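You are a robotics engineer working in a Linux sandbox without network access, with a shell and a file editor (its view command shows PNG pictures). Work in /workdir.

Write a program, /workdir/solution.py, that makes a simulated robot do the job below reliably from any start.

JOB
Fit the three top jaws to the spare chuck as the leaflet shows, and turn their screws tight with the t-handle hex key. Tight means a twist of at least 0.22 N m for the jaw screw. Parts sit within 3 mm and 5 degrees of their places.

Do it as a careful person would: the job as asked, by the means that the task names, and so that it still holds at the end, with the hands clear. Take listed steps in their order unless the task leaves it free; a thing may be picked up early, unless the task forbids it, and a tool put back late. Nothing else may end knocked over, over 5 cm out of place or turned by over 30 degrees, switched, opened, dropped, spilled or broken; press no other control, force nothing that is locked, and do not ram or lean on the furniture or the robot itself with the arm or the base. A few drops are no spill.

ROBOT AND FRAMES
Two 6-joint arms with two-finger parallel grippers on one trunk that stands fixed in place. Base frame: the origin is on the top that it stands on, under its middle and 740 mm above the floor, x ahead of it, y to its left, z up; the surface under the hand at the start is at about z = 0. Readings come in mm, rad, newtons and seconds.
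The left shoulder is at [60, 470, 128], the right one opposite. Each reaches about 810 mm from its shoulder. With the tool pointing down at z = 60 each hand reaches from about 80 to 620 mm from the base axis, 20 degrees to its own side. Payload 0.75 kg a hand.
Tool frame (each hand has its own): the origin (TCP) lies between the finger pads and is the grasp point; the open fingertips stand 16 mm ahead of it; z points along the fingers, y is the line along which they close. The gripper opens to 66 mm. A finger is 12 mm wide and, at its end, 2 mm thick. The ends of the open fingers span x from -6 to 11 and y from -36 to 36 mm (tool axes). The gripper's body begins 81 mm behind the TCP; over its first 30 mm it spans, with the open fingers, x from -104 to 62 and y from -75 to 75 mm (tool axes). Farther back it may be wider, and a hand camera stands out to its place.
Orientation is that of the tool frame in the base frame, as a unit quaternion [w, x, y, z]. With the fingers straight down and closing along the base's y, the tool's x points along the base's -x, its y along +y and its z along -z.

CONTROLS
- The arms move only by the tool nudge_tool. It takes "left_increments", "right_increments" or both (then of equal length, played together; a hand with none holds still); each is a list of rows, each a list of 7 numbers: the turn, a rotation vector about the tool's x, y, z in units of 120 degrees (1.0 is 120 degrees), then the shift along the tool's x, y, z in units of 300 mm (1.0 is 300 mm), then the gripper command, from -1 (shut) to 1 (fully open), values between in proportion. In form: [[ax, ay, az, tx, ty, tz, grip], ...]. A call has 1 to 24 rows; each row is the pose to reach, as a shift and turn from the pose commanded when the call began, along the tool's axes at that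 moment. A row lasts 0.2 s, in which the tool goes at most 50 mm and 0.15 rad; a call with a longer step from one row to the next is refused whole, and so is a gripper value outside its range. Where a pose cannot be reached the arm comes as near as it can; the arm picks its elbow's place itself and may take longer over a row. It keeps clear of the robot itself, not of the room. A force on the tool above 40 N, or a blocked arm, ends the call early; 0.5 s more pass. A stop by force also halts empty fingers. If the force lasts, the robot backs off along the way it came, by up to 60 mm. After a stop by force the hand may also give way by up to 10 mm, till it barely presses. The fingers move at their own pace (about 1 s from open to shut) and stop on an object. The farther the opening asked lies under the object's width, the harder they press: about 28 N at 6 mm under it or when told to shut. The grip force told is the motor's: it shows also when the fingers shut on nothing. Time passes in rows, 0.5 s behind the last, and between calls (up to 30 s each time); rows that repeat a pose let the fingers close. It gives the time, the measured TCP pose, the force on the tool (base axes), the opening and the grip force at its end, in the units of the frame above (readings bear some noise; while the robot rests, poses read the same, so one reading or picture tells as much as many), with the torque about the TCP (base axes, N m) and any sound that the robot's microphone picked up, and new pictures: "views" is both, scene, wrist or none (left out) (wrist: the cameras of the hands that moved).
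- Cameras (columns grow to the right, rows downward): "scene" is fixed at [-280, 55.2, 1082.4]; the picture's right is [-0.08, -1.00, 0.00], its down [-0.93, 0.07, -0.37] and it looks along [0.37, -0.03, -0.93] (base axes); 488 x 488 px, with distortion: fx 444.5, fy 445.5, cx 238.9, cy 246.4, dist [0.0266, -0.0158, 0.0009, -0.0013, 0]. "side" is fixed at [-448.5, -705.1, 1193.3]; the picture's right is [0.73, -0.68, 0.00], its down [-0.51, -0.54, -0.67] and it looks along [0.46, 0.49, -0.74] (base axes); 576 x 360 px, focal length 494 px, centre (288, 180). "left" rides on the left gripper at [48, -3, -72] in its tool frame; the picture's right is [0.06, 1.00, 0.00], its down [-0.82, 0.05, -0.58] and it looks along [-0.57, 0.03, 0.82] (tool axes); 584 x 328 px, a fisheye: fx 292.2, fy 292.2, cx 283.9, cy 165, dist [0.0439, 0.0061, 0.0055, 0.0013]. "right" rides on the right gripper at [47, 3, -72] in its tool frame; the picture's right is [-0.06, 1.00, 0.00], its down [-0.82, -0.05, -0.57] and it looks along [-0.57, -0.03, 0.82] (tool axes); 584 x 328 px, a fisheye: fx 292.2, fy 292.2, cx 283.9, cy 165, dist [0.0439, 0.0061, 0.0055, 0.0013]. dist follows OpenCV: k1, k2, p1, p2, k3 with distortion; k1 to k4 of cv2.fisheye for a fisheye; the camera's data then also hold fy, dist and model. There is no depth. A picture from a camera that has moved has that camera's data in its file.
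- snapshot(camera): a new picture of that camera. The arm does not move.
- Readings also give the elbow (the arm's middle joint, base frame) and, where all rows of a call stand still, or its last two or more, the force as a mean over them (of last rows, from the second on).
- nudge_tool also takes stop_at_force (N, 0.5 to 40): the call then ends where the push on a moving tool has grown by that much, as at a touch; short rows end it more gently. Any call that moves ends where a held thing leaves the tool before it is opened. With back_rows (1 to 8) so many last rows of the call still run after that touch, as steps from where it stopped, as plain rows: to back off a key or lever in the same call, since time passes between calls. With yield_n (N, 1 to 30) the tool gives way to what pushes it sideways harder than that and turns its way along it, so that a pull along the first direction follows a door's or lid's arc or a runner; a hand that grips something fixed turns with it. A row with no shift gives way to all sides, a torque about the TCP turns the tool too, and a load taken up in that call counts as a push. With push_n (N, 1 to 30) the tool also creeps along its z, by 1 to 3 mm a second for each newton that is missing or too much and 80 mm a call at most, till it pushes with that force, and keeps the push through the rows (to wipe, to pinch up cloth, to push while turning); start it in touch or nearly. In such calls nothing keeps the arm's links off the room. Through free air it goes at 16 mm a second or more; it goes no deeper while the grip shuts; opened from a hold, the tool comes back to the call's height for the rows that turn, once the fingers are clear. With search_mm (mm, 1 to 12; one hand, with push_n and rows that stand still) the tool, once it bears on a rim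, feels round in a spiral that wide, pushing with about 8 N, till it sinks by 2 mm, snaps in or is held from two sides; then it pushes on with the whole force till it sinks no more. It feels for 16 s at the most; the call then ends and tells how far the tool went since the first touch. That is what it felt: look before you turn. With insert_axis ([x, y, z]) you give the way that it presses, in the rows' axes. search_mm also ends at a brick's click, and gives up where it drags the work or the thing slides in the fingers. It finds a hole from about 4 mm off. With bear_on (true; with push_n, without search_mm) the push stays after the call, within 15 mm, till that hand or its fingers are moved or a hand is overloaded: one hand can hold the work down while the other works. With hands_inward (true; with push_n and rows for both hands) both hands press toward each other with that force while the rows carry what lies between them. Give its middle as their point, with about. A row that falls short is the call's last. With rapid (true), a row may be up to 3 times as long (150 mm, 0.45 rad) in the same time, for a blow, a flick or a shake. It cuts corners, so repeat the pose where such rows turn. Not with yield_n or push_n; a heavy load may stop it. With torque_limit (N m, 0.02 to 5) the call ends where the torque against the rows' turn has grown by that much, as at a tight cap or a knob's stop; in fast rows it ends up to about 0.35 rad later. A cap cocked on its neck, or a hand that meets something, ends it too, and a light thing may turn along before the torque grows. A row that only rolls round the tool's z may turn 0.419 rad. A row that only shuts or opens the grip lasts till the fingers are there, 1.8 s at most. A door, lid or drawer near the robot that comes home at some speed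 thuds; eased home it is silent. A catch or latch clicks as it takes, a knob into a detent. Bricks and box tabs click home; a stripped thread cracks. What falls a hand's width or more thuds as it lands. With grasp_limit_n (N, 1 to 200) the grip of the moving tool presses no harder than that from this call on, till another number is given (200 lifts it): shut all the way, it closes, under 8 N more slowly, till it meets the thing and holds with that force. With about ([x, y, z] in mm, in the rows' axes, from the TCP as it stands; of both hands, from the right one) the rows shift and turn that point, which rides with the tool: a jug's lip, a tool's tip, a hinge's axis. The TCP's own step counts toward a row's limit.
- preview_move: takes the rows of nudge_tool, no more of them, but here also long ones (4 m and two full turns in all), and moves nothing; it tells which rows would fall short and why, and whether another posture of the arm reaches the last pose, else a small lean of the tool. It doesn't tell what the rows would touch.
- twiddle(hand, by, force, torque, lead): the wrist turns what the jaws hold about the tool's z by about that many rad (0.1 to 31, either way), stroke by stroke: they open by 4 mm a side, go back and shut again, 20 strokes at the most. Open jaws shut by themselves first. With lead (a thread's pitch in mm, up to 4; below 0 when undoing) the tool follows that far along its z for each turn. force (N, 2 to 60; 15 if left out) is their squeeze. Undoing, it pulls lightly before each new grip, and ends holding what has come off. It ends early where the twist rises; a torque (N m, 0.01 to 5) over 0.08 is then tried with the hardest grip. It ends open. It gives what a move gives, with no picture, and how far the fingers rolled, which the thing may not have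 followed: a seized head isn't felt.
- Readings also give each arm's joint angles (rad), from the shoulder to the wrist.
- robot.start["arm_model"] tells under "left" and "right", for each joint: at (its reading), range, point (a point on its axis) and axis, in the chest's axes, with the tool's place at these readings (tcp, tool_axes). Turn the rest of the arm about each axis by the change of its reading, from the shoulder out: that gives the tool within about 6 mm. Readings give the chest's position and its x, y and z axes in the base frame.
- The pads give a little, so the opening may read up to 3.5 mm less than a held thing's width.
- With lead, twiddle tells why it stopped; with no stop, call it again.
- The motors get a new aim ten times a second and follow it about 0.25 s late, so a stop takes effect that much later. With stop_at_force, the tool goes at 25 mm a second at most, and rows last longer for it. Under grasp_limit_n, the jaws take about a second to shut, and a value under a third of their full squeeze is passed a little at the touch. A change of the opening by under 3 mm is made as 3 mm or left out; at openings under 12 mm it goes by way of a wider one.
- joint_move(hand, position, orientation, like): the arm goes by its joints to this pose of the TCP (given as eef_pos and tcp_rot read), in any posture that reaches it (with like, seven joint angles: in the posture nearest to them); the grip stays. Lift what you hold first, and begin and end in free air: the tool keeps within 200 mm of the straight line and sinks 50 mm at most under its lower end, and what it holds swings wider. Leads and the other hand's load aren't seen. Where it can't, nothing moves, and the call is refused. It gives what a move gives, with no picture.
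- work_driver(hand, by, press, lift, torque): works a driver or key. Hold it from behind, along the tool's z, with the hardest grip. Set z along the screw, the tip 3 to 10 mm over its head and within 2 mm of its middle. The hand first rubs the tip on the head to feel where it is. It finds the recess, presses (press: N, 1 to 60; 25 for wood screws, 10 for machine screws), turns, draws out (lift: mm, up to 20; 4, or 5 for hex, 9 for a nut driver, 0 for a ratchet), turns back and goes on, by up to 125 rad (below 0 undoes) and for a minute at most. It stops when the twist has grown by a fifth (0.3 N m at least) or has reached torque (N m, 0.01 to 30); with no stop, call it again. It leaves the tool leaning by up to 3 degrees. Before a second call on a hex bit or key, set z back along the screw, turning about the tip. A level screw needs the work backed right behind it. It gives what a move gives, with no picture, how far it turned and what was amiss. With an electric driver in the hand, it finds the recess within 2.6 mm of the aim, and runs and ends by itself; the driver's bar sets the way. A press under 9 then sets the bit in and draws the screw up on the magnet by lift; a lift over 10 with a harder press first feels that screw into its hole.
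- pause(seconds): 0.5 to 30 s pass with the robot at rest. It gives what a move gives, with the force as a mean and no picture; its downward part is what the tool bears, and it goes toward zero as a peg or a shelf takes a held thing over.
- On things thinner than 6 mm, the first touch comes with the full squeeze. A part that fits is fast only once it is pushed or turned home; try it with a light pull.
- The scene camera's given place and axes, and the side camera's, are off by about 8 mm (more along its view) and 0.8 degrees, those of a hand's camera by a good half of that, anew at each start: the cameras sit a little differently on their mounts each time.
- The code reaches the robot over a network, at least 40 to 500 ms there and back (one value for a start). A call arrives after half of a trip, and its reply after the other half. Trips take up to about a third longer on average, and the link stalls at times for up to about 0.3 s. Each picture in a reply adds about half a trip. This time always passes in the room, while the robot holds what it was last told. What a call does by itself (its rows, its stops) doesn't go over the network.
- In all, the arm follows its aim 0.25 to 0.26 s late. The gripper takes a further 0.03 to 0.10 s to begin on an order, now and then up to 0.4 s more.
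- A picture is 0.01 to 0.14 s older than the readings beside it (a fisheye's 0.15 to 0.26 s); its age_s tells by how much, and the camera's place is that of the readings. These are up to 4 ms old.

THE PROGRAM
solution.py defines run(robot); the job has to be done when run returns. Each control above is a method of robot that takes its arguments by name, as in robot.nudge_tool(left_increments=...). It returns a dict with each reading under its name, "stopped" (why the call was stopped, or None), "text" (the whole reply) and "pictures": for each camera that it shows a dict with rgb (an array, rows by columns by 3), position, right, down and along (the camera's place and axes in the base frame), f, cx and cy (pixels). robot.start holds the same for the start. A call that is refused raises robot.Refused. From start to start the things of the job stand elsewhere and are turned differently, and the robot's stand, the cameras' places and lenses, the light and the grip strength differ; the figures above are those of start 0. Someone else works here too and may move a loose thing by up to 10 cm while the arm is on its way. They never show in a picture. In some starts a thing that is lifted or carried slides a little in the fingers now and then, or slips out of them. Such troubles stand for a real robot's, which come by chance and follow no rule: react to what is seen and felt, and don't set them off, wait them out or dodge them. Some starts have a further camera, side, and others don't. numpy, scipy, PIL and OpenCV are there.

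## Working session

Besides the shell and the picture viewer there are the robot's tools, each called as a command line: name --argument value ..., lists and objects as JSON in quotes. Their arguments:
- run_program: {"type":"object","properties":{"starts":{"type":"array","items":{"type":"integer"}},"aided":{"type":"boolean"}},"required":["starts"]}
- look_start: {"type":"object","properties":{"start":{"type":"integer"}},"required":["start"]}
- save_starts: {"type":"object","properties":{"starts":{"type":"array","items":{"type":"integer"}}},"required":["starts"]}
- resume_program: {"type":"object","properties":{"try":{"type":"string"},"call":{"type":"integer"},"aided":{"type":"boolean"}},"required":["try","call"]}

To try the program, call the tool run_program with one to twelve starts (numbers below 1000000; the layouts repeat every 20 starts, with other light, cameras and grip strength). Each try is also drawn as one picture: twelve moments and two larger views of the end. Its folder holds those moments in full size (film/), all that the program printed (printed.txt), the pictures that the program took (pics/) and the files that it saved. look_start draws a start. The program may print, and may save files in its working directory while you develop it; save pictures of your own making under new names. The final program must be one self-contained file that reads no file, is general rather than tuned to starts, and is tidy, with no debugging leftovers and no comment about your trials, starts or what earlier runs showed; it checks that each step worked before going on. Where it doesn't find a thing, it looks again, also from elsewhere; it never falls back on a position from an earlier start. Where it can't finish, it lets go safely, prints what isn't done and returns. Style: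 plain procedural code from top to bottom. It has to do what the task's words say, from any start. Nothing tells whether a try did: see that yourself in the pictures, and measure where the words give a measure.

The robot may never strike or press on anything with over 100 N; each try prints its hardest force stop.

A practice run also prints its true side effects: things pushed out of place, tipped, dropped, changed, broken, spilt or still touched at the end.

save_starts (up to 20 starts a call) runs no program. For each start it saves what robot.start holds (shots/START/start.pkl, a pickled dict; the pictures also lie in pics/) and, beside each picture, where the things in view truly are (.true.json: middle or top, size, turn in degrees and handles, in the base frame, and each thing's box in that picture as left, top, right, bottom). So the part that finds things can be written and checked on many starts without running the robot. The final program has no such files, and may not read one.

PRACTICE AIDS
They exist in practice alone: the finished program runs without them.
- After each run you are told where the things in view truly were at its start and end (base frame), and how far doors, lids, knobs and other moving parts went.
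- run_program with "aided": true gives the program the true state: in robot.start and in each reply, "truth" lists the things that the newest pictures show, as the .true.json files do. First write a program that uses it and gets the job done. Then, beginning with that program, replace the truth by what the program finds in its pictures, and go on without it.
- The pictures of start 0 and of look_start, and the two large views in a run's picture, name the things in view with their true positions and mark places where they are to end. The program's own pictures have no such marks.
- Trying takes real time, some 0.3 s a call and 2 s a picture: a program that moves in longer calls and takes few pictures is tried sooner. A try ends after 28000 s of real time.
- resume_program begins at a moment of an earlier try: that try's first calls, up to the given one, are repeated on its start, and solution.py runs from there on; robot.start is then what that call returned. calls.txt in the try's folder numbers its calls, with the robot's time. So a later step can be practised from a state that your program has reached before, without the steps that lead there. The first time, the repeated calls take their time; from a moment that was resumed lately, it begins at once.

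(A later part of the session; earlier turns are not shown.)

```bash
cd /workdir; cat src/1_geometry.py src/2_models.py src/3_vision.py
```

```text
"""Fits the three top jaws to the chuck: T-nuts, jaws, screws, then the hex key.

Lengths are in mm and poses are 4 x 4 matrices. Things are found by laying edge models over the
pictures of the hand cameras.
"""
import cv2
import numpy as np
from scipy.optimize import least_squares
from scipy.spatial import ConvexHull
from scipy.spatial.transform import Rotation


class Failed(Exception):
    """A step that could not be done."""


class Slipped(Exception):
    """What the hand held has left it."""


# ------------------------------------------------------------------ poses

def frame(R=np.eye(3), p=(0, 0, 0)):
    T = np.eye(4)
    T[:3, :3], T[:3, 3] = R, p
    return T


def shift(x=0, y=0, z=0):
    return frame(p=(x, y, z))


def turn(axis, degrees):
    c, s = np.cos(np.radians(degrees)), np.sin(np.radians(degrees))
    i, j = {"x": (1, 2), "y": (2, 0), "z": (0, 1)}[axis]
    T = np.eye(4)
    T[i, i], T[i, j], T[j, i], T[j, j] = c, -s, s, c
    return T


def inv(T):
    return frame(T[:3, :3].T, -T[:3, :3].T @ T[:3, 3])


def apply(T, points):
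    return np.asarray(points, float) @ T[:3, :3].T + T[:3, 3]


def exp(v):
    """The pose of a rotation vector (rad) and a shift."""
    return frame(Rotation.from_rotvec(v[:3]).as_matrix(), v[3:])


def log(T):
    return np.r_[Rotation.from_matrix(T[:3, :3]).as_rotvec(), T[:3, 3]]


def unit(v):
    return v / (np.linalg.norm(v, axis=-1, keepdims=True) + 1e-12)


def yaw_of(T):
    return np.degrees(np.arctan2(T[1, 0], T[0, 0]))


def lean_of(T):
    return np.degrees(np.arccos(np.clip(T[2, 2], -1, 1)))


def level(T):
    """The same place and heading, standing upright."""
    return shift(*T[:3, 3]) @ turn("z", yaw_of(T))


def apart(A, B):
    return np.linalg.norm(A[:2, 3] - B[:2, 3])


def down(tilt=0):
    """A tool that points down, with its camera toward +x and its body leaning that way by tilt degrees."""
    return turn("y", tilt) @ turn("x", 180)


# ------------------------------------------------------------------ shapes
# A shape has convex solids (rows of bounding planes), samples of its sharp edges (point, direction) and
# round bodies (clouds of points), which show only their outline.

def hull(points):
    return np.unique(np.round(ConvexHull(np.array(points, float)).equations, 6), axis=0)


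def prism(plan, z0, z1):
    return hull([(x, y, z) for x, y in plan for z in (z0, z1)])


def box(x0, x1, y0, y1, z0, z1):
    return prism([(x0, y0), (x1, y0), (x1, y1), (x0, y1)], z0, z1)


def drum(radius, z0, z1):
    return prism(ring(radius, 0, 20)[:, :2], z0, z1)


def cylinder(radius, z0, z1):
    return np.vstack([ring(radius, z, 32)[:, :3] for z in (z0, z1)])


def line(a, b, count):
    a, b = np.array(a, float), np.array(b, float)
    s = (np.arange(count)[:, None] + 1) / (count + 1)
    return np.hstack([a + s * (b - a), np.tile(unit(b - a), (count, 1))])


def ring(radius, z, count, x=0, y=0, first=0, last=360):
    a = np.radians(first + (np.arange(count) + 0.5) * (last - first) / count)
    c, s, o = np.cos(a), np.sin(a), np.zeros(count)
    return np.column_stack([x + radius * c, y + radius * s, o + z, -s, c, o])


def both_sides(edges):
    return edges + [e * [1, -1, 1, 1, -1, 1] for e in edges]


def shape(solids, edges, rounds=()):
    return {"solids": list(solids), "edges": np.vstack([np.zeros((0, 6)), *edges]), "rounds": list(rounds)}


def placed(model, T):
    e = model["edges"]
    return shape([s @ inv(T) for s in model["solids"]], [np.hstack([apply(T, e[:, :3]), e[:, 3:] @ T[:3, :3].T])],
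                 [apply(T, cloud) for cloud in model["rounds"]])


def joined(*models):
    return shape([s for m in models for s in m["solids"]], [m["edges"] for m in models],
                 [cloud for m in models for cloud in m["rounds"]])


def points_of(model):
    return np.vstack([model["edges"][:, :3], *model["rounds"]])


def outline(cloud, eye):
    """Edge samples along the outline that a convex body shows to the eye."""
    sight = cloud - eye
    axis = unit(sight.mean(0))
    flat = sight @ np.linalg.svd(axis[None])[2][1:].T / (sight @ axis)[:, None]
    corners = ConvexHull(flat).vertices
    corners = np.r_[corners, corners[0]]
    length = np.r_[0, np.cumsum(np.linalg.norm(np.diff(flat[corners], axis=0), axis=1))]
    at = np.linspace(0, length[-1], 60, endpoint=False)
    k = np.searchsorted(length, at, side="right") - 1
    a, b = cloud[corners[k]], cloud[corners[k + 1]]
    return np.hstack([a + (b - a) * ((at - length[k]) / (length[k + 1] - length[k]))[:, None], unit(b - a)])


def hidden(points, eye, solids, grow=-0.05):
    """Which points have one of the solids between them and the eye."""
    out = np.zeros(len(points), bool)
    for planes in solids:
        start = points @ planes[:, :3].T + planes[:, 3] - grow
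        rate = (eye - points) @ planes[:, :3].T
        t = -start / np.where(np.abs(rate) < 1e-9, 1e-9, rate)
        out |= np.where(rate < 0, t, 0).max(1).clip(0) < np.where(rate > -1e-9, t, 1).min(1).clip(None, 1)
    return out


def gap(points, solids):
    """About the least distance between the points and the solids."""
    return min([(points @ s[:, :3].T + s[:, 3]).max(1).min() for s in solids], default=np.inf)


def finger_shape(width):
    """The two fingers in the tool's frame."""
    h = width / 2
    tip = [(8.3, h - 0.1, 13.8), (-1.5, h - 0.1, 13.7), (8.3, h + 2, 13.8), (-1.5, h + 2, 13.7)]
    blade = tip + [(x, h + y, -40) for x in (19, -21.3) for y in (4, 25.2)]
    root = [(x, h + y, z) for x, z in ((20, -30), (29, -41), (29, -66), (-27, -66), (-21, -33)) for y in (3, 27)]
    edges = [line(tip[0], tip[1], 6), line(tip[2], (18.95, h + 25.24, -40), 40)[:30],
             line(tip[1], (-21.27, h + 5.37, -40), 40)[:36]]
    return shape([hull(np.array(p) * [1, side, 1]) for p in (blade, root) for side in (1, -1)], both_sides(edges))


def chuck_shape():
    """Origin: on the axis, level with the tops of the master jaws. One of them lies along +x."""
    w, neck, foot, inner, end, mouth = 15, 6.5, 9.2, 24.1, 53.8, 82.9
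    face, lip, floor, bottom = -7.8, -7.3, -15.4, -21.8
    sector = [(20, 15.2), *ring(80.5, 0, 14, first=7.3, last=112.7)[:, :2], (3.2, 24.9)]
    solids = [box(inner, end, -w, w, bottom, 0), box(end, mouth, -w, w, bottom, floor),
              box(36.3, 43.8, -w, w, -1, 2.7), prism(sector, -60, face)]
    for side in (1, -1):
        solids += [box(end, mouth, side * neck, side * w, lip, 0), box(end, mouth, side * foot, side * w, floor, -7)]
    edges = both_sides([
        line((inner, w, 0), (36.3, w, 0), 4), line((43.8, w, 0), (mouth, w, 0), 18),
        line((36.3, w, 2.7), (43.8, w, 2.7), 3), line((inner, w + 0.1, face), (77, w + 0.1, face), 22),
        line((end, neck, 0), (mouth, neck, 0), 14), line((mouth, neck, 0), (mouth, w, 0), 4),
        line((mouth, w, bottom), (mouth, w, 0), 9), line((mouth, neck, lip), (mouth, neck, 0), 3),
        line((mouth, foot, lip), (mouth, foot, floor), 3)])
    for x, y, z, count in ((inner, w, 0, 10), (end, neck, 0, 6), (mouth, w, bottom, 12), (mouth, foot, floor, 8),
                           (36.3, w, 2.7, 8), (43.8, w, 2.7, 8)):
        edges.append(line((x, -y, z), (x, y, z), count))
    edges += [ring(8.6, face, 24, 30, 51.96), ring(80.55, face, 40, first=13, last=107),
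              ring(82.25, face - 2.3, 40, first=13, last=107), ring(23, face, 6, first=43, last=77)]
    chuck = joined(*[placed(shape(solids, edges), turn("z", a)) for a in (0, 120, 240)])
    return shape(chuck["solids"] + [drum(82, -80, -22)], [chuck["edges"]])


def nut_shape():
    """Origin: the middle of the underside."""
    half, foot, neck, shoulder, top = 15, 8.3, 5.75, 7, 18.3
    edges = [line((-half, y, z), (half, y, z), 14)
             for y, z in ((neck, top), (neck, shoulder), (foot, shoulder), (foot, 0))]
    for x in (-half, half):
        edges += [line((x, neck, shoulder), (x, neck, top), 5), line((x, foot, 0), (x, foot, shoulder), 3),
                  line((x, neck, shoulder), (x, foot, shoulder), 1), line((x, 0, top), (x, neck, top), 4),
                  line((x, 0, 0), (x, foot, 0), 5)]
    solids = [box(-half, half, -foot, foot, 0, shoulder), box(-half, half, -neck, neck, 0, top)]
    return shape(solids, both_sides(edges) + [ring(4.72, top, 20)])


def jaw_shape():
    """Origin: the middle of the underside. The nose points to -x."""
    nose, corner, step, back, w, tip, low, high = -31.5, -21.6, -5.85, 31.5, 14.9, 4.9, 27.8, 39.8
    plan = [(nose, -tip), (corner, -w), (step, -w), (step, w), (corner, w), (nose, tip)]
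    edges = [line(*e) for e in (
        ((nose, tip, high), (corner, w, high), 7), ((corner, w, high), (step, w, high), 8),
        ((step, 0, high), (step, w, high), 6), ((nose, 0, high), (nose, tip, high), 3),
        ((step, w, low), (back, w, low), 16), ((back, 0, low), (back, w, low), 7),
        ((step, 0, low), (step, w, low), 5), ((step, w, low), (step, w, high), 4),
        ((back, w, 0), (back, w, low), 8), ((corner, w, 0), (corner, w, high), 8),
        ((nose, tip, 0), (nose, tip, high), 8), ((-9, w, 0), (back, w, 0), 8),
        ((nose, tip, 0), (corner, w, 0), 4), ((nose, 0, 0), (nose, tip, 0), 2), ((back, 6.5, 0), (back, w, 0), 3),
        ((-17.9, w, 3.3), (-9, w, 3.3), 4), ((back, 0, 3.3), (back, 6.5, 3.3), 3))]
    solids = [prism(plan, 0, high), box(step - 1, back, -w, w, 0, low)]
    return shape(solids, both_sides(edges) + [ring(9.2, low, 24, 15.1)])


def screw_shapes():
    """The head alone and the whole screw. Origin: the tip."""
    head = shape([drum(7.9, 20, 29.9)], [ring(7.9, 30, 24), ring(4.3, 30, 12)], [cylinder(8, 20, 30)])
    return head, joined(head, shape([drum(4.7, 0, 21)], [], [cylinder(4.8, 0, 20.5)]))


def key_shape():
    """Origin: the tip. The handle lies along x."""
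    size, fillet = np.array([41.7, 8.8, 10.9]), np.array([5.6, 5.1, 5.1])
    ball = unit(np.array([p for p in np.ndindex(4, 4, 4) if any(p)], float))
    corners = 2 * np.array(list(np.ndindex(2, 2, 2))) - 1
    handle = np.vstack([c * (size - fillet + fillet * ball) for c in corners]) + [0, 0, 91]
    core = np.vstack([c * (size - 0.1 - fillet * (1 - np.eye(3))) for c in corners]) + [0, 0, 91]
    return shape([hull(core), drum(3.8, 0, 81)], [], [handle, cylinder(3.9, 0, 81)])


CHUCK, NUT, JAW, KEY = chuck_shape(), nut_shape(), jaw_shape(), key_shape()
SCREW_HEAD, SCREW = screw_shapes()
CHUCK_HEIGHT = 78.3
NUT_SEAT = shift(68.8, 0, -15.4) @ turn("z", 180)
JAW_SEAT = shift(53.6, 0, 0)
HOLE = shift(68.7)
JAWED_CHUCK = joined(CHUCK, *[placed(JAW, turn("z", a) @ JAW_SEAT) for a in (0, 120, 240)])


# ------------------------------------------------------------------ pictures
# A view is a hand camera's picture together with the arm's state when it was taken.

def project(view, P):
    """Pixels of points that are given in the fisheye camera's frame."""
    k = view["dist"]
    r = np.hypot(P[..., 0], P[..., 1]) + 1e-9
    a = np.arctan2(r, P[..., 2])
    b = a * a
    s = a * (1 + b * (k[0] + b * (k[1] + b * (k[2] + b * k[3])))) / r
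    return np.stack([view["f"] * P[..., 0] * s + view["cx"], view["fy"] * P[..., 1] * s + view["cy"]], -1)


def rays(view, pixels):
    """Unit rays through the pixels, in the camera's frame."""
    K = np.array([[view["f"], 0, view["cx"]], [0, view["fy"], view["cy"]], [0, 0, 1.0]])
    xy = cv2.fisheye.undistortPoints(np.asarray(pixels, float).reshape(-1, 1, 2), K, np.asarray(view["dist"], float))
    return unit(np.column_stack([xy.reshape(-1, 2), np.ones(len(xy))]))


def sample(image, pixels):
    xy = np.asarray(pixels, np.float32)
    out = cv2.remap(image, xy.reshape(len(xy), -1, 2), None, cv2.INTER_LINEAR, borderMode=cv2.BORDER_REPLICATE)
    return out.reshape(xy.shape[:-1] + image.shape[2:])


def in_sight(view, P):
    """Which points of the camera's frame show in the picture, clear of the fingers and what they hold."""
    rows, columns = view["rgb"].shape[:2]
    uv = project(view, P)
    ok = (P[:, 2] > 5) & (uv > 3).all(1) & (uv < [columns - 4, rows - 4]).all(1)
    ok[ok] = ~hidden(P[ok], np.zeros(3), view["blocked"], 0.6)
    return ok


def behind(view, things):
    """The view, with what lies behind these (model, pose) pairs left out."""
    solids = [s @ inv(inv(view["camera"]) @ T) for model, T in things for s in model["solids"]]
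    return dict(view, blocked=view["blocked"] + solids)


def visible_edges(view, model, T):
    """Point, pixel and normal of the edge samples that show. T: the model in the camera's frame."""
    eye = inv(T)[:3, 3]
    e = np.vstack([model["edges"], *[outline(cloud, eye) for cloud in model["rounds"]]])
    P = apply(T, e[:, :3])
    uv = project(view, P)
    along = project(view, P + 0.2 * e[:, 3:] @ T[:3, :3].T) - uv
    i = np.flatnonzero(in_sight(view, P) & (np.linalg.norm(along, axis=1) * P[:, 2] > 0.05 * view["f"]))
    i = i[~hidden(e[i, :3], eye, model["solids"])]
    return e[i, :3], uv[i], unit(along[i]) @ [[0, 1], [-1, 0]]


def find_steps(view, uv, normal, reach):
    """The offset along each normal to the likeliest step in colour, and how clear that step is."""
    s = np.arange(-np.ceil(reach) - 1, np.ceil(reach) + 1.1, 0.5)
    tangent = normal @ [[0, 1], [-1, 0]]
    grid = (uv[:, None, None] + s[None, :, None, None] * normal[:, None, None]
            + np.arange(-2, 3)[None, None, :, None] * tangent[:, None, None])
    profile = sample(view["smooth"], grid).mean(2)
    slope = np.linalg.norm(profile[:, 2:] - profile[:, :-2], axis=2)
    left, mid, right = slope[:, :-2], slope[:, 1:-1], slope[:, 2:]
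    clear = np.clip(mid / (7 + 0.07 * np.linalg.norm(profile[:, 2:-2], axis=2)), 0, 4)
    score = np.where((mid >= left) & (mid > right), np.sqrt(clear), 0) * np.exp(-(s[2:-2] / reach) ** 2)
    r, k = np.arange(len(uv)), score.argmax(1)
    bend = np.minimum(left[r, k] - 2 * mid[r, k] + right[r, k], -1e-6)
    offset = s[2:-2][k] + 0.25 * np.clip((left[r, k] - right[r, k]) / bend, -1, 1)
    return offset, np.where(score[r, k] > 0, np.clip(clear[r, k] - 0.25, 0, 1), 0)


def crowded(uv, normal):
    """Which samples have another edge running close beside them."""
    d = uv[None] - uv[:, None]
    across = np.abs((d * normal[:, None]).sum(2))
    near = ((d * d).sum(2) < 36) & (across > 0.7) & (across < 3)
    return (near & (np.abs(normal @ normal.T) > 0.9)).any(1)


def fit(view, model, T, prior, spread, reaches=(5, 4, 3, 2, 2)):
    """Draws the model's edges onto the picture's. Poses are in the camera's frame.

    spread: how far the model may lie from the prior, in degrees and mm of its own axes.
    Gives the pose, the share of the visible edges that were found, and the pose's information matrix.
    """
    pull = np.diag(1 / np.r_[np.radians(spread[:3]), spread[3:]] ** 2)
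    nudges = [exp(d) for d in np.eye(6) * 1e-4]
    for reach in reaches:
        P, uv, normal = visible_edges(view, model, T)
        if len(P) < 12:
            return T, 0.0, pull
        offset, clear = find_steps(view, uv, normal, reach)
        weight = clear * np.where(crowded(uv, normal), 0.2, 1)
        target = uv + offset[:, None] * normal
        for _ in range(3):
            now = project(view, apply(T, P))
            error = ((target - now) * normal).sum(1)
            J = np.column_stack([((project(view, apply(T @ d, P)) - now) * normal).sum(1) / 1e-4 for d in nudges])
            w = weight / (1 + (error / (0.3 * reach)) ** 2) ** 2
            H = J.T @ (w[:, None] * J) + pull
            T = T @ exp(np.linalg.solve(H, J.T @ (w * error) + pull @ log(inv(T) @ prior)))
    return T, float(np.sum(np.minimum(2 * clear, 1) * (np.abs(error) < 1.0)) / (len(P) + 5)), H


def edge_maps(image, border):
    """How clear an edge is at each pixel, for eight directions of its normal."""
    image = cv2.GaussianBlur(image, (0, 0), 0.8)
    gx, gy = cv2.Sobel(image, -1, 1, 0, scale=0.125), cv2.Sobel(image, -1, 0, 1, scale=0.125)
    floor = 4 + 0.03 * np.linalg.norm(image, axis=2)
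    xx, xy, yy = (gx * gx).sum(2), (gx * gy).sum(2), (gy * gy).sum(2)
    total = xx + yy + 1e-6
    maps = []
    for a in np.arange(8) * np.pi / 8:
        c, s = np.cos(a), np.sin(a)
        part = ((xx * c * c + 2 * xy * c * s + yy * s * s) / total) ** 3
        maps.append(cv2.GaussianBlur((part * total / (total + floor ** 2)).astype(np.float32), (0, 0), 1.0))
    return np.pad(maps, ((0, 0), (border, border), (border, border)))


def direction_index(normal):
    return np.round(np.arctan2(normal[:, 1], normal[:, 0]) * 8 / np.pi).astype(int) % 8


def slide(view, model, poses, pixels):
    """Of the poses, each slid over the picture by up to so many pixels, the ones that lie best on edges."""
    if "maps" not in view:
        view["maps"] = edge_maps(view["smooth"], 64)
    found = []
    for T in poses:
        P, uv, normal = visible_edges(view, model, T)
        if len(P) < 12:
            continue
        total = sum(view["maps"][d, v - pixels:v + pixels + 1, u - pixels:u + pixels + 1]
                    for d, (u, v) in zip(direction_index(normal), np.round(uv).astype(int) + 64)) / (len(P) + 10)
        v, u = np.unravel_index(total.argmax(), total.shape)
        a, b = rays(view, [uv.mean(0), uv.mean(0) + [u - pixels, v - pixels]])
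        distance = np.linalg.norm(apply(T, P).mean(0))
        found.append((total[v, u], frame(p=(b - a) * distance) @ T))
    return [T for _, T in sorted(found, key=lambda item: -item[0])[:2]]


def locate(view, model, guess, spread, pixels=0, variants=(np.eye(4),)):
    """Finds a model near a guess of its pose in the base frame. Gives what fit gives, in the base frame."""
    prior = inv(view["camera"]) @ guess
    starts = [prior @ V for V in variants]
    if pixels:
        starts = slide(view, model, starts, pixels)
    fits = [fit(view, model, T, prior @ turn("z", yaw_of(inv(prior) @ T) if spread[2] > 45 else 0), spread)
            for T in starts or [prior]]
    T, share, H = max(fits, key=lambda item: item[1])
    return view["camera"] @ T, share, H


def find_rings(view, z, radius, count, cell=1.0):
    """The places on the level z that look most like a circle of this radius."""
    eye = view["camera"][:3, 3]
    reach = 1.5 * (eye[2] - z)
    cell = max(cell, reach / 300)
    x, y = np.meshgrid(np.arange(-reach, reach, cell) + eye[0], np.arange(-reach, reach, cell) + eye[1])
    P = apply(inv(view["camera"]), np.stack([x, y, np.full_like(x, z)], -1))
    coarse = P[::3, ::3]
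    seen = in_sight(view, coarse.reshape(-1, 3)).reshape(coarse.shape[:2]).astype(np.uint8)
    seen = cv2.resize(cv2.erode(seen, np.ones((3, 3))), x.shape[::-1], interpolation=cv2.INTER_NEAREST)
    border = int(radius / cell) + 2
    maps = edge_maps(sample(view["smooth"], project(view, P)), border) * np.pad(seen, border)
    points = ring(radius / cell, 0, 32)[:, :2]
    total = sum(maps[d, v:v + len(x), u:u + len(x)]
                for d, (u, v) in zip(direction_index(points), np.round(points).astype(int) + border)) / 32
    total = total.astype(np.float32)
    peaks = np.argwhere((total == cv2.dilate(total, np.ones((2 * border + 1,) * 2))) & (total > 0.1))
    return [np.array([x[v, u], y[v, u], z]) for v, u in sorted(peaks, key=lambda p: -total[p[0], p[1]])[:count]]


def colours(view, T, points):
    """The colours at points of a thing whose pose is T."""
    return sample(view["smooth"], project(view, apply(inv(view["camera"]) @ T, points))) + 1
```

```bash
cd /workdir; cat src/5_survey.py src/6_handling.py
```

```text
# ------------------------------------------------------------------ finding things

REST = {"left": shift(200, 300, 230) @ turn("z", 120) @ down(), "right": shift(200, -330, 230) @ turn("z", -120) @ down()}
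ON_TABLE = (0.6, 0.6, 180, 40, 40, 3)


def hover(x, y, z, heading, tilt=0):
    return shift(x, y, z) @ turn("z", heading) @ down(tilt)


def clear_leaflet(robot):
    """Takes both hands up and back from where they start, then to their own sides."""
    for hand, side in (("right", -1), ("left", 1)):
        T = pose(hand)
        glide(robot, hand, shift(-20, 30 * side, max(0, 290 - T[2, 3])) @ T, step=20)
        glide(robot, hand, shift(min(0, 220 - pose(hand)[0, 3]), 40 * side, 0) @ pose(hand), step=30)
        swing(robot, hand, REST[hand])
        renew_aim(robot, hand)


def calibrate_mount(robot, hand):
    """Finds how the camera sits on the hand from the outline of the fingers."""
    for attempt in range(4):
        views = []
        for opening in (26, 66):
            set_fingers(robot, hand, opening)
            views.append(look(robot, hand))
        view = views[-1]
        axes = Rotation.from_matrix(np.column_stack([view["right"], view["down"], view["along"]])).as_matrix()
        told = inv(frame(axes, view["position"])) @ forward(hand, view["q"])
        outlines = [shape([], [finger_shape(v["width"])["edges"]]) for v in views]
        T = slide(view, outlines[-1], [told @ shift(z=z) for z in range(-12, 13, 3)], 32)[0]
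        shares = []
        for k in (1, 0, 1, 0):
            T, share, _ = fit(views[k], outlines[k], T, told, (0.3, 0.3, 0.3, 6, 6, 6))
            shares.append(share)
        if min(shares[2:]) > 0.8:
            ARMS[hand]["mount"] = inv(T)
            return
        swing(robot, hand, REST[hand] @ shift(-15 * attempt, 0, 20) @ turn("z", 25 * (attempt + 1)))
    raise Failed(f"the {hand} camera does not show its fingers")


def search_chuck(view):
    for centre in find_rings(view, CHUCK_HEIGHT - 8, 81, 3, cell=4):
        T, share, H = locate(view, CHUCK, shift(*centre[:2], CHUCK_HEIGHT), (5, 5, 180, 50, 50, 15), 20,
                             [turn("z", a) @ shift(z=z) for a in range(-60, 60, 5) for z in (-8, 8)])
        T, share, H = locate(view, CHUCK, T, (5, 5, 10, 20, 20, 15))
        if share > 0.6:
            return T, H
    return None


def calibrate_arms(robot):
    """Looks at the chuck from several sides with each hand. Gives its pose and sets the joints' offsets."""
    sightings = []
    for hand, side in (("left", 1), ("right", -1)):
        for x, y in ((170, 40), (170, 140), (220, 40), (120, 100), (170, -20)):
            swing(robot, hand, hover(x, y * side, 225, 180 - 25 * side, -5))
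            view = look(robot, hand)
            found = search_chuck(view)
            if found:
                break
        else:
            raise Failed("the chuck was not found")
        chuck = found[0]
        sightings.append((hand, view["q"], inv(view["tool"]) @ chuck, found[1]))
        for heading, tilt, back in ((90, 0, 0), (90, 30, -30), (10, 10, 0)):
            T = shift(*chuck[:2, 3], 175) @ turn("z", heading * side) @ shift(-back) @ down(tilt)
            while not reachable(hand, T):
                T = shift(y=10 * side) @ T
            swing(robot, hand, T)
            view = look(robot, hand)
            T, share, H = locate(view, CHUCK, chuck, (3, 3, 5, 20, 20, 15), 40,
                                 [turn("z", a) @ shift(z=z) for a in (-3, 0, 3) for z in (-6, 0, 6)])
            if share > 0.6:
                sightings.append((hand, view["q"], inv(view["tool"]) @ T, H))
        swing(robot, hand, shift(z=50) @ pose(hand))
        swing(robot, hand, REST[hand])

    def unpack(x):
        return shift(x[0], x[1], CHUCK_HEIGHT) @ turn("z", x[2]), {"left": x[3:9], "right": x[9:]}

    def misfit(x):
        chuck, offsets = unpack(x)
        out = [x[3:] / np.tile([1.0, 0.7, 0.8, 2.0, 2.0, 1.5], 2)]
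        for hand, q, seen, H in sightings:
            T = forward(hand, q + offsets[hand]) @ seen
            T = T @ turn("z", 120 * np.round((x[2] - yaw_of(T)) / 120))
            noise = np.linalg.inv(H) + np.diag([0.003] * 3 + [0.6] * 3) ** 2
            out.append(np.linalg.solve(np.linalg.cholesky(noise), log(inv(T) @ chuck)))
        return np.concatenate(out)

    chuck, offsets = unpack(least_squares(misfit, np.r_[chuck[:2, 3], yaw_of(chuck), np.zeros(12)], loss="soft_l1").x)
    for hand, offset in offsets.items():
        ARMS[hand]["offset"] = offset
    return chuck


def find_leaflet(picture):
    """The leaflet's pose in the scene picture: where its front is much whiter than what lies round it."""
    white = cv2.GaussianBlur(picture["rgb"].min(2).astype(np.float32), (0, 0), 1.5)
    camera = inv(frame(np.column_stack([picture["right"], picture["down"], picture["along"]]), picture["position"]))
    places = np.array([(x, y, 0) for x in range(300, 580, 4) for y in range(-220, 221, 5)])
    found = []
    for yaw in range(-30, 31, 2):
        shades = []
        for out in (-8, 8):
            corners = [(-96.5 + 0.364 * z, side * (210 + out), z)
                       for side, z in ((-1, 250), (-1, -out), (1, -out), (1, 250))]
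            border = np.vstack([line(a, b, 16)[:, :3] for a, b in zip(corners, corners[1:])])
            P = apply(camera, places[:, None] + apply(turn("z", yaw), border))
            shades.append(sample(white, P[..., :2] / P[..., 2:] * picture["f"] + [picture["cx"], picture["cy"]]))
        score = np.clip(shades[0] - shades[1], -40, 40).mean(1)
        found.append((score.max(), shift(*places[score.argmax()]) @ turn("z", yaw)))
    return max(found, key=lambda item: item[0])


def is_brass(view, T):
    rgb = colours(view, T, [(x, y, z) for x in (-12, -8, 8, 12) for y in (-3, 3) for z in (3, 10, 17)])
    return np.percentile(rgb[:, 2] / rgb[:, 1], 35) < 0.82 and np.median(rgb[:, 1]) > 35


def search_parts(view, kind, chuck):
    """The nuts or jaws that stand on the table in this view, found by their holes. The clearest come first."""
    model, hole, radius, turns = {"nut": (NUT, (0, 0, 18.3), 4.7, 180), "jaw": (JAW, (15.1, 0, 27.8), 9.2, 360)}[kind]
    found = []
    for centre in find_rings(view, hole[2], radius, 12):
        if np.abs(centre[:2] - chuck[:2, 3]).max() < 90 or np.linalg.norm(centre - view["camera"][:3, 3]) > 330:
            continue
        T, share, _ = locate(view, model, shift(*centre[:2]), ON_TABLE, 3,
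                             [turn("z", a) @ shift(-hole[0]) for a in range(0, turns, 10)])
        shown = in_sight(view, apply(inv(view["camera"]) @ T, model["edges"][:, :3])).mean()
        if share > 0.62 and shown > 0.6 and (kind == "jaw" or is_brass(view, T)):
            found.append((share, level(T)))
    parts = []
    for _, T in sorted(found, key=lambda item: -item[0]):
        if all(apart(T, other) > 18 for other in parts):
            parts.append(T)
    return parts


def search_screws(view, chuck):
    """The screws that stand in the rack, found by their heads."""
    screws = []
    for centre in find_rings(view, 36, 8, 8):
        if np.abs(centre[:2] - chuck[:2, 3]).max() < 90 or np.linalg.norm(centre - view["camera"][:3, 3]) > 300:
            continue
        T, share, _ = locate(view, SCREW_HEAD, shift(*centre - [0, 0, 30]), ON_TABLE, 12)
        if share > 0.68 and all(apart(T, other) > 14 for other in screws):
            screws.append(level(T))
    return screws


def search_key(view):
    """The key that stands in its holder, found by its red handle: a list of one pose or none."""
    rgb = view["smooth"]
    red = (rgb[..., 0] > 1.9 * rgb[..., 1:].max(2)) & (rgb[..., 0] > 45)
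    count, labels, stats, _ = cv2.connectedComponentsWithStats(red.astype(np.uint8))
    for label in 1 + np.argsort(-stats[1:, cv2.CC_STAT_AREA])[:3]:
        pixels = np.argwhere(labels == label)[:, ::-1]
        eye, sight = view["camera"][:3, 3], rays(view, pixels) @ view["camera"][:3, :3].T
        if len(pixels) < 150 or sight[:, 2].max() > -0.3:
            continue
        points = eye + sight * (100 - eye[2]) / sight[:, 2:]
        along = np.linalg.eigh(np.cov(points.T))[1][:, -1]
        guess = shift(*points.mean(0)[:2], 6) @ turn("z", np.degrees(np.arctan2(along[1], along[0])))
        T, share, _ = locate(view, KEY, guess, (0.6, 0.6, 10, 20, 20, 3), 40, [turn("z", a) for a in (-6, 0, 6)])
        if share > 0.55:
            return [level(T)]
    return []


def note_parts(view, world):
    """Brings the lists of loose things up to date with what this view shows."""
    if view["hand"] == "left":
        found = {kind: search_parts(view, kind, world["chuck"]) for kind in ("nut", "jaw")}
    else:
        found = {"screw": search_screws(view, world["chuck"]), "key": world["key"] or search_key(view)}
    for kind, seen in found.items():
        world[kind] = seen + [T for T in world[kind] if all(apart(T, other) > 18 for other in seen)]


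def survey(robot, world, hand, wanted):
    """Looks over the hand's side of the table till as many things of each kind are known as wanted."""
    y0 = world["chuck"][1, 3]
    if hand == "left":
        places = [(150, 280, 10), (170, 240, 170), (150, 330, 90), (90, 210, 110), (220, 350, 80), (150, 180, 10),
                  (220, 170, 80), (160, 370, 170), (220, 440, 80), (170, 380, 10), (170, 140, 170), (80, 290, 110),
                  (110, 120, 60), (170, y0 + 40, 120), (170, y0 - 40, 120)]
    else:
        places = [(x, y0 + y, heading) for x, y, heading in (
            (60, -240, 190), (150, -240, 190), (110, -270, 270), (150, -330, 190), (150, -170, 200), (220, -250, 270))]
    for x, y, heading in places:
        if all(len(world[kind]) >= count for kind, count in wanted.items()):
            break
        ARMS[hand]["opening"] = 66
        if travel(robot, world, hand, hover(x, y, 155 if hand == "left" else 175, heading, -5)):
            note_parts(look(robot, hand), world)


# ------------------------------------------------------------------ moving among things

# The model of each kind of thing, the fingers' opening on it and the opening with which they come to it.
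KINDS = {"nut": (NUT, 11.5, 29), "jaw": (JAW, 29.8, 48), "screw": (SCREW, 15.6, 32), "key": (KEY, 14, 48)}
POST = [drum(56, 0, 45), drum(32, 0, 120)]


def hand_points(opening):
    """Points all over the hand, in the tool's frame."""
    h = opening / 2
    points = [(x, side * y, 13.8 - 53.8 * s) for s in np.linspace(0, 1, 12) for side in (1, -1)
              for x in (8.3 + 10.7 * s, 3.4 - 4.5 * s, -1.5 - 19.8 * s) for y in (h + 4 * s, h + 2 + 23.2 * s)]
    for bounds in (((-29, 29), (-h - 27, h + 27), (-66, -38)), ((-25, 25), (-76, 76), (-105, -66)),
                   ((20, 62), (-12, 12), (-90, -62)), ((-104, -25), (-24, 24), (-145, -85)),
                   ((-35, 35), (-35, 35), (-235, -105))):
        grid = np.meshgrid(*[np.linspace(a, b, int((b - a) / 16) + 2) for a, b in bounds])
        points += list(np.stack(grid, -1).reshape(-1, 3))
    return np.array(points)


def leaflet_solid(world):
    """The leaflet, made larger by what its place may be off."""
    return hull([(x, y, z) for y in (-230, 230) for x, z in ((-118, 0), (118, 0), (-20, 275), (20, 275))]) @ inv(world["leaflet"])


def furniture(world):
    chuck = inv(shift(*world["chuck"][:2, 3]))
    return POST + [leaflet_solid(world), drum(84, 0, CHUCK_HEIGHT + 3) @ chuck, box(-96, 96, -96, 96, 0, 12) @ chuck]


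def parts_around(world, but=None):
    things = [(model, T) for kind, (model, _, _) in KINDS.items() for T in world[kind] if T is not but]
    things += [(JAW, slot["pose"] @ JAW_SEAT) for slot in world["slots"] if slot["jaw"]]
    return [solid @ inv(T) for model, T in things for solid in model["solids"]]


def room(poses, opening, solids):
    """How far the hand keeps from the solids in these poses."""
    points = hand_points(opening)
    return gap(np.vstack([apply(T, points) for T in poses]), solids)


def between(hand, A, B, count):
    a, b = joints(hand, A), joints(hand, B)
    return [forward(hand, a + (b - a) * (k + 1) / count) for k in range(count)]


def allowed(robot, hand, poses):
    """Whether the arm can pass through these poses, clear of the robot itself."""
    if not all(reachable(hand, T) for T in poses):
        return False
    aims = [forward(hand, joints(hand, T) - ARMS[hand]["offset"]) for T in poses]
    try:
        return "every row is in reach" in robot.preview_move(**{hand + "_increments": rows(hand, aims)})["text"]
    except robot.Refused:
        return False


def route(robot, world, hand, T, then=()):
    """Waypoints up, over and down to T that keep clear of things, or None. then: poses that are to follow."""
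    arm = ARMS[hand]
    height = max([210 if arm["held"] is KEY else 175] + [key[2, 3] + 130 for key in world["key"] if key[2, 3] > 50])
    up, over = (within_reach(hand, shift(z=max(0, height - X[2, 3])) @ X) for X in (pose(hand), T))
    if not all(reachable(hand, X) for X in (over, T, *then)):
        return None
    hub = np.r_[0.8 * REST[hand][:2, 3], height + 20]
    for middle in ([], [frame(up[:3, :3], hub), frame(over[:3, :3], hub)]):
        stops = [up, *middle, over]
        path = [X for A, B in zip(stops, stops[1:]) for X in between(hand, A, B, 5)]
        least = min(10, room([up, over], 66, furniture(world)) - 2)
        if room(path, 66, furniture(world)) > max(least, -5) and allowed(robot, hand, [up, *path, T, *then]):
            return stops + [T]
    return None


def travel(robot, world, hand, T):
    stops = route(robot, world, hand, T)
    if stops is None:
        return False
    if stops[0][2, 3] > pose(hand)[2, 3] + 3:
        glide(robot, hand, stops[0], step=15)
    if not ARMS[hand]["sure"]:
        renew_aim(robot, hand)
    for X in stops[1:-1]:
        swing(robot, hand, X)
    glide(robot, hand, T, step=12)
    return True


def rest(robot, world, hand):
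    if apart(pose(hand), REST[hand]) > 30 and not travel(robot, world, hand, REST[hand]):
        raise Failed(f"the {hand} hand finds no way clear of the work")


# ------------------------------------------------------------------ taking hold of things

def choose_grip(robot, world, hand, kind, grips):
    """The loose part and the grip that leave the hand most room. Earlier grips are preferred."""
    options = []
    for T in world[kind]:
        solids = furniture(world) + parts_around(world, but=T)
        for rank, (flip, grip) in enumerate(grips):
            line_in = [T @ flip @ grip @ shift(z=-d) for d in (55, 25, 0)]
            space = room(line_in, KINDS[kind][2], solids)
            if space > 1:
                options.append((min(space, 12) + 0.01 * min(space, 50) - 0.7 * rank, T, flip, grip, line_in))
    for _, T, flip, grip, line_in in sorted(options, key=lambda item: -item[0]):
        if route(robot, world, hand, line_in[0], line_in[1:]):
            return T, flip, grip
    return None


def load(hand):
    """Where the held thing is."""
    return pose(hand) @ ARMS[hand]["load"]


def see_load(view, spread=(0.7, 15, 0.7, 5, 0.5, 5)):
    """Measures how the held thing lies in the fingers, and adds it to what blocks the view.

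    Gives the share of its edges that were found.
    """
    arm = ARMS[view["hand"]]
    pads = np.array([3.4, 0, 10])
    swung = [inv(arm["load"]) @ shift(*pads) @ turn("y", a) @ shift(*-pads) @ arm["load"] @ shift(z=z)
             for a in range(-30, 31, 6) for z in (-3, 0, 3)]
    T, share, _ = locate(view, arm["held"], view["tool"] @ arm["load"], spread)
    if share < 0.7:
        T, share, _ = max((T, share, None), locate(view, arm["held"], view["tool"] @ arm["load"], spread, 20, swung),
                          key=lambda item: item[1])
    if share > 0.5:
        arm["load"] = inv(view["tool"]) @ T
    view["blocked"] = behind(view, [(arm["held"], view["tool"] @ arm["load"])])["blocked"]
    return share


def grasp(robot, hand, kind, T):
    """Shuts the fingers on the thing whose pose is T. Gives whether they stop at its width."""
    model, width, _ = KINDS[kind]
    ARMS[hand]["load"] = inv(pose(hand)) @ T
    if -3.7 < set_fingers(robot, hand, 0) - width < 1.5:
        ARMS[hand]["held"] = model
    return ARMS[hand]["held"] is not None


def pick(robot, world, hand, kind, grips):
    """Takes a loose nut, jaw or screw and lifts it. Gives the pose that it had, or None."""
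    choice = choose_grip(robot, world, hand, kind, grips)
    if choice is None:
        return None
    listed, flip, grip = choice
    model, _, opening = KINDS[kind]
    part = listed @ flip
    ARMS[hand]["opening"] = opening
    travel(robot, world, hand, part @ grip @ shift(z=-55))
    world[kind] = [T for T in world[kind] if T is not listed]
    for distance in (20, 0):
        T, share, _ = locate(look(robot, hand), SCREW_HEAD if kind == "screw" else model, part, ON_TABLE,
                             40 if distance else 12, [turn("z", a) for a in ((0,) if kind == "screw" else (-8, 0, 8))])
        if share < 0.55 or apart(T, part) > 12:
            break
        part = level(T)
        glide(robot, hand, part @ grip @ shift(z=-distance), step=6)
    else:
        settle(robot, hand, part @ grip, tries=4)
        if grasp(robot, hand, kind, part):
            glide(robot, hand, shift(z=25 if kind == "screw" else 12) @ pose(hand), step=4)
            if see_load(look(robot, hand)) > 0.5:
                return part
            glide(robot, hand, part @ grip, step=4, free=False)
        set_fingers(robot, hand, opening)
    glide(robot, hand, part @ grip @ shift(z=-80))
    note_parts(look(robot, hand), world)
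    return None


def lower_into(robot, hand, place, above, needed, overtravel=3):
    """Lowers the held thing onto its place from so high above. Where it is held up, it tries again close by.

    Gives whether it got down to the needed height.
    """
    arm = ARMS[hand]
    for x, y in [(0, 0), (0, 0), *ring(0.9, 0, 4)[:, :2], *ring(1.8, 0, 7)[:, :2]]:
        settle(robot, hand, place @ shift(x, y, above) @ inv(arm["load"]), 0.8, arm["load"][:3, 3], 4)
        before = inv(place) @ load(hand)
        glide(robot, hand, place @ shift(x, y, -overtravel) @ inv(arm["load"]), step=1.5, free=False)
        dp("lower", P(before), P(inv(place) @ load(hand)))
        if (inv(place) @ load(hand))[2, 3] < needed:
            return True
        glide(robot, hand, place @ shift(x, y, above + 3) @ inv(arm["load"]), step=2)
        see_load(look(robot, hand))
    return False
```

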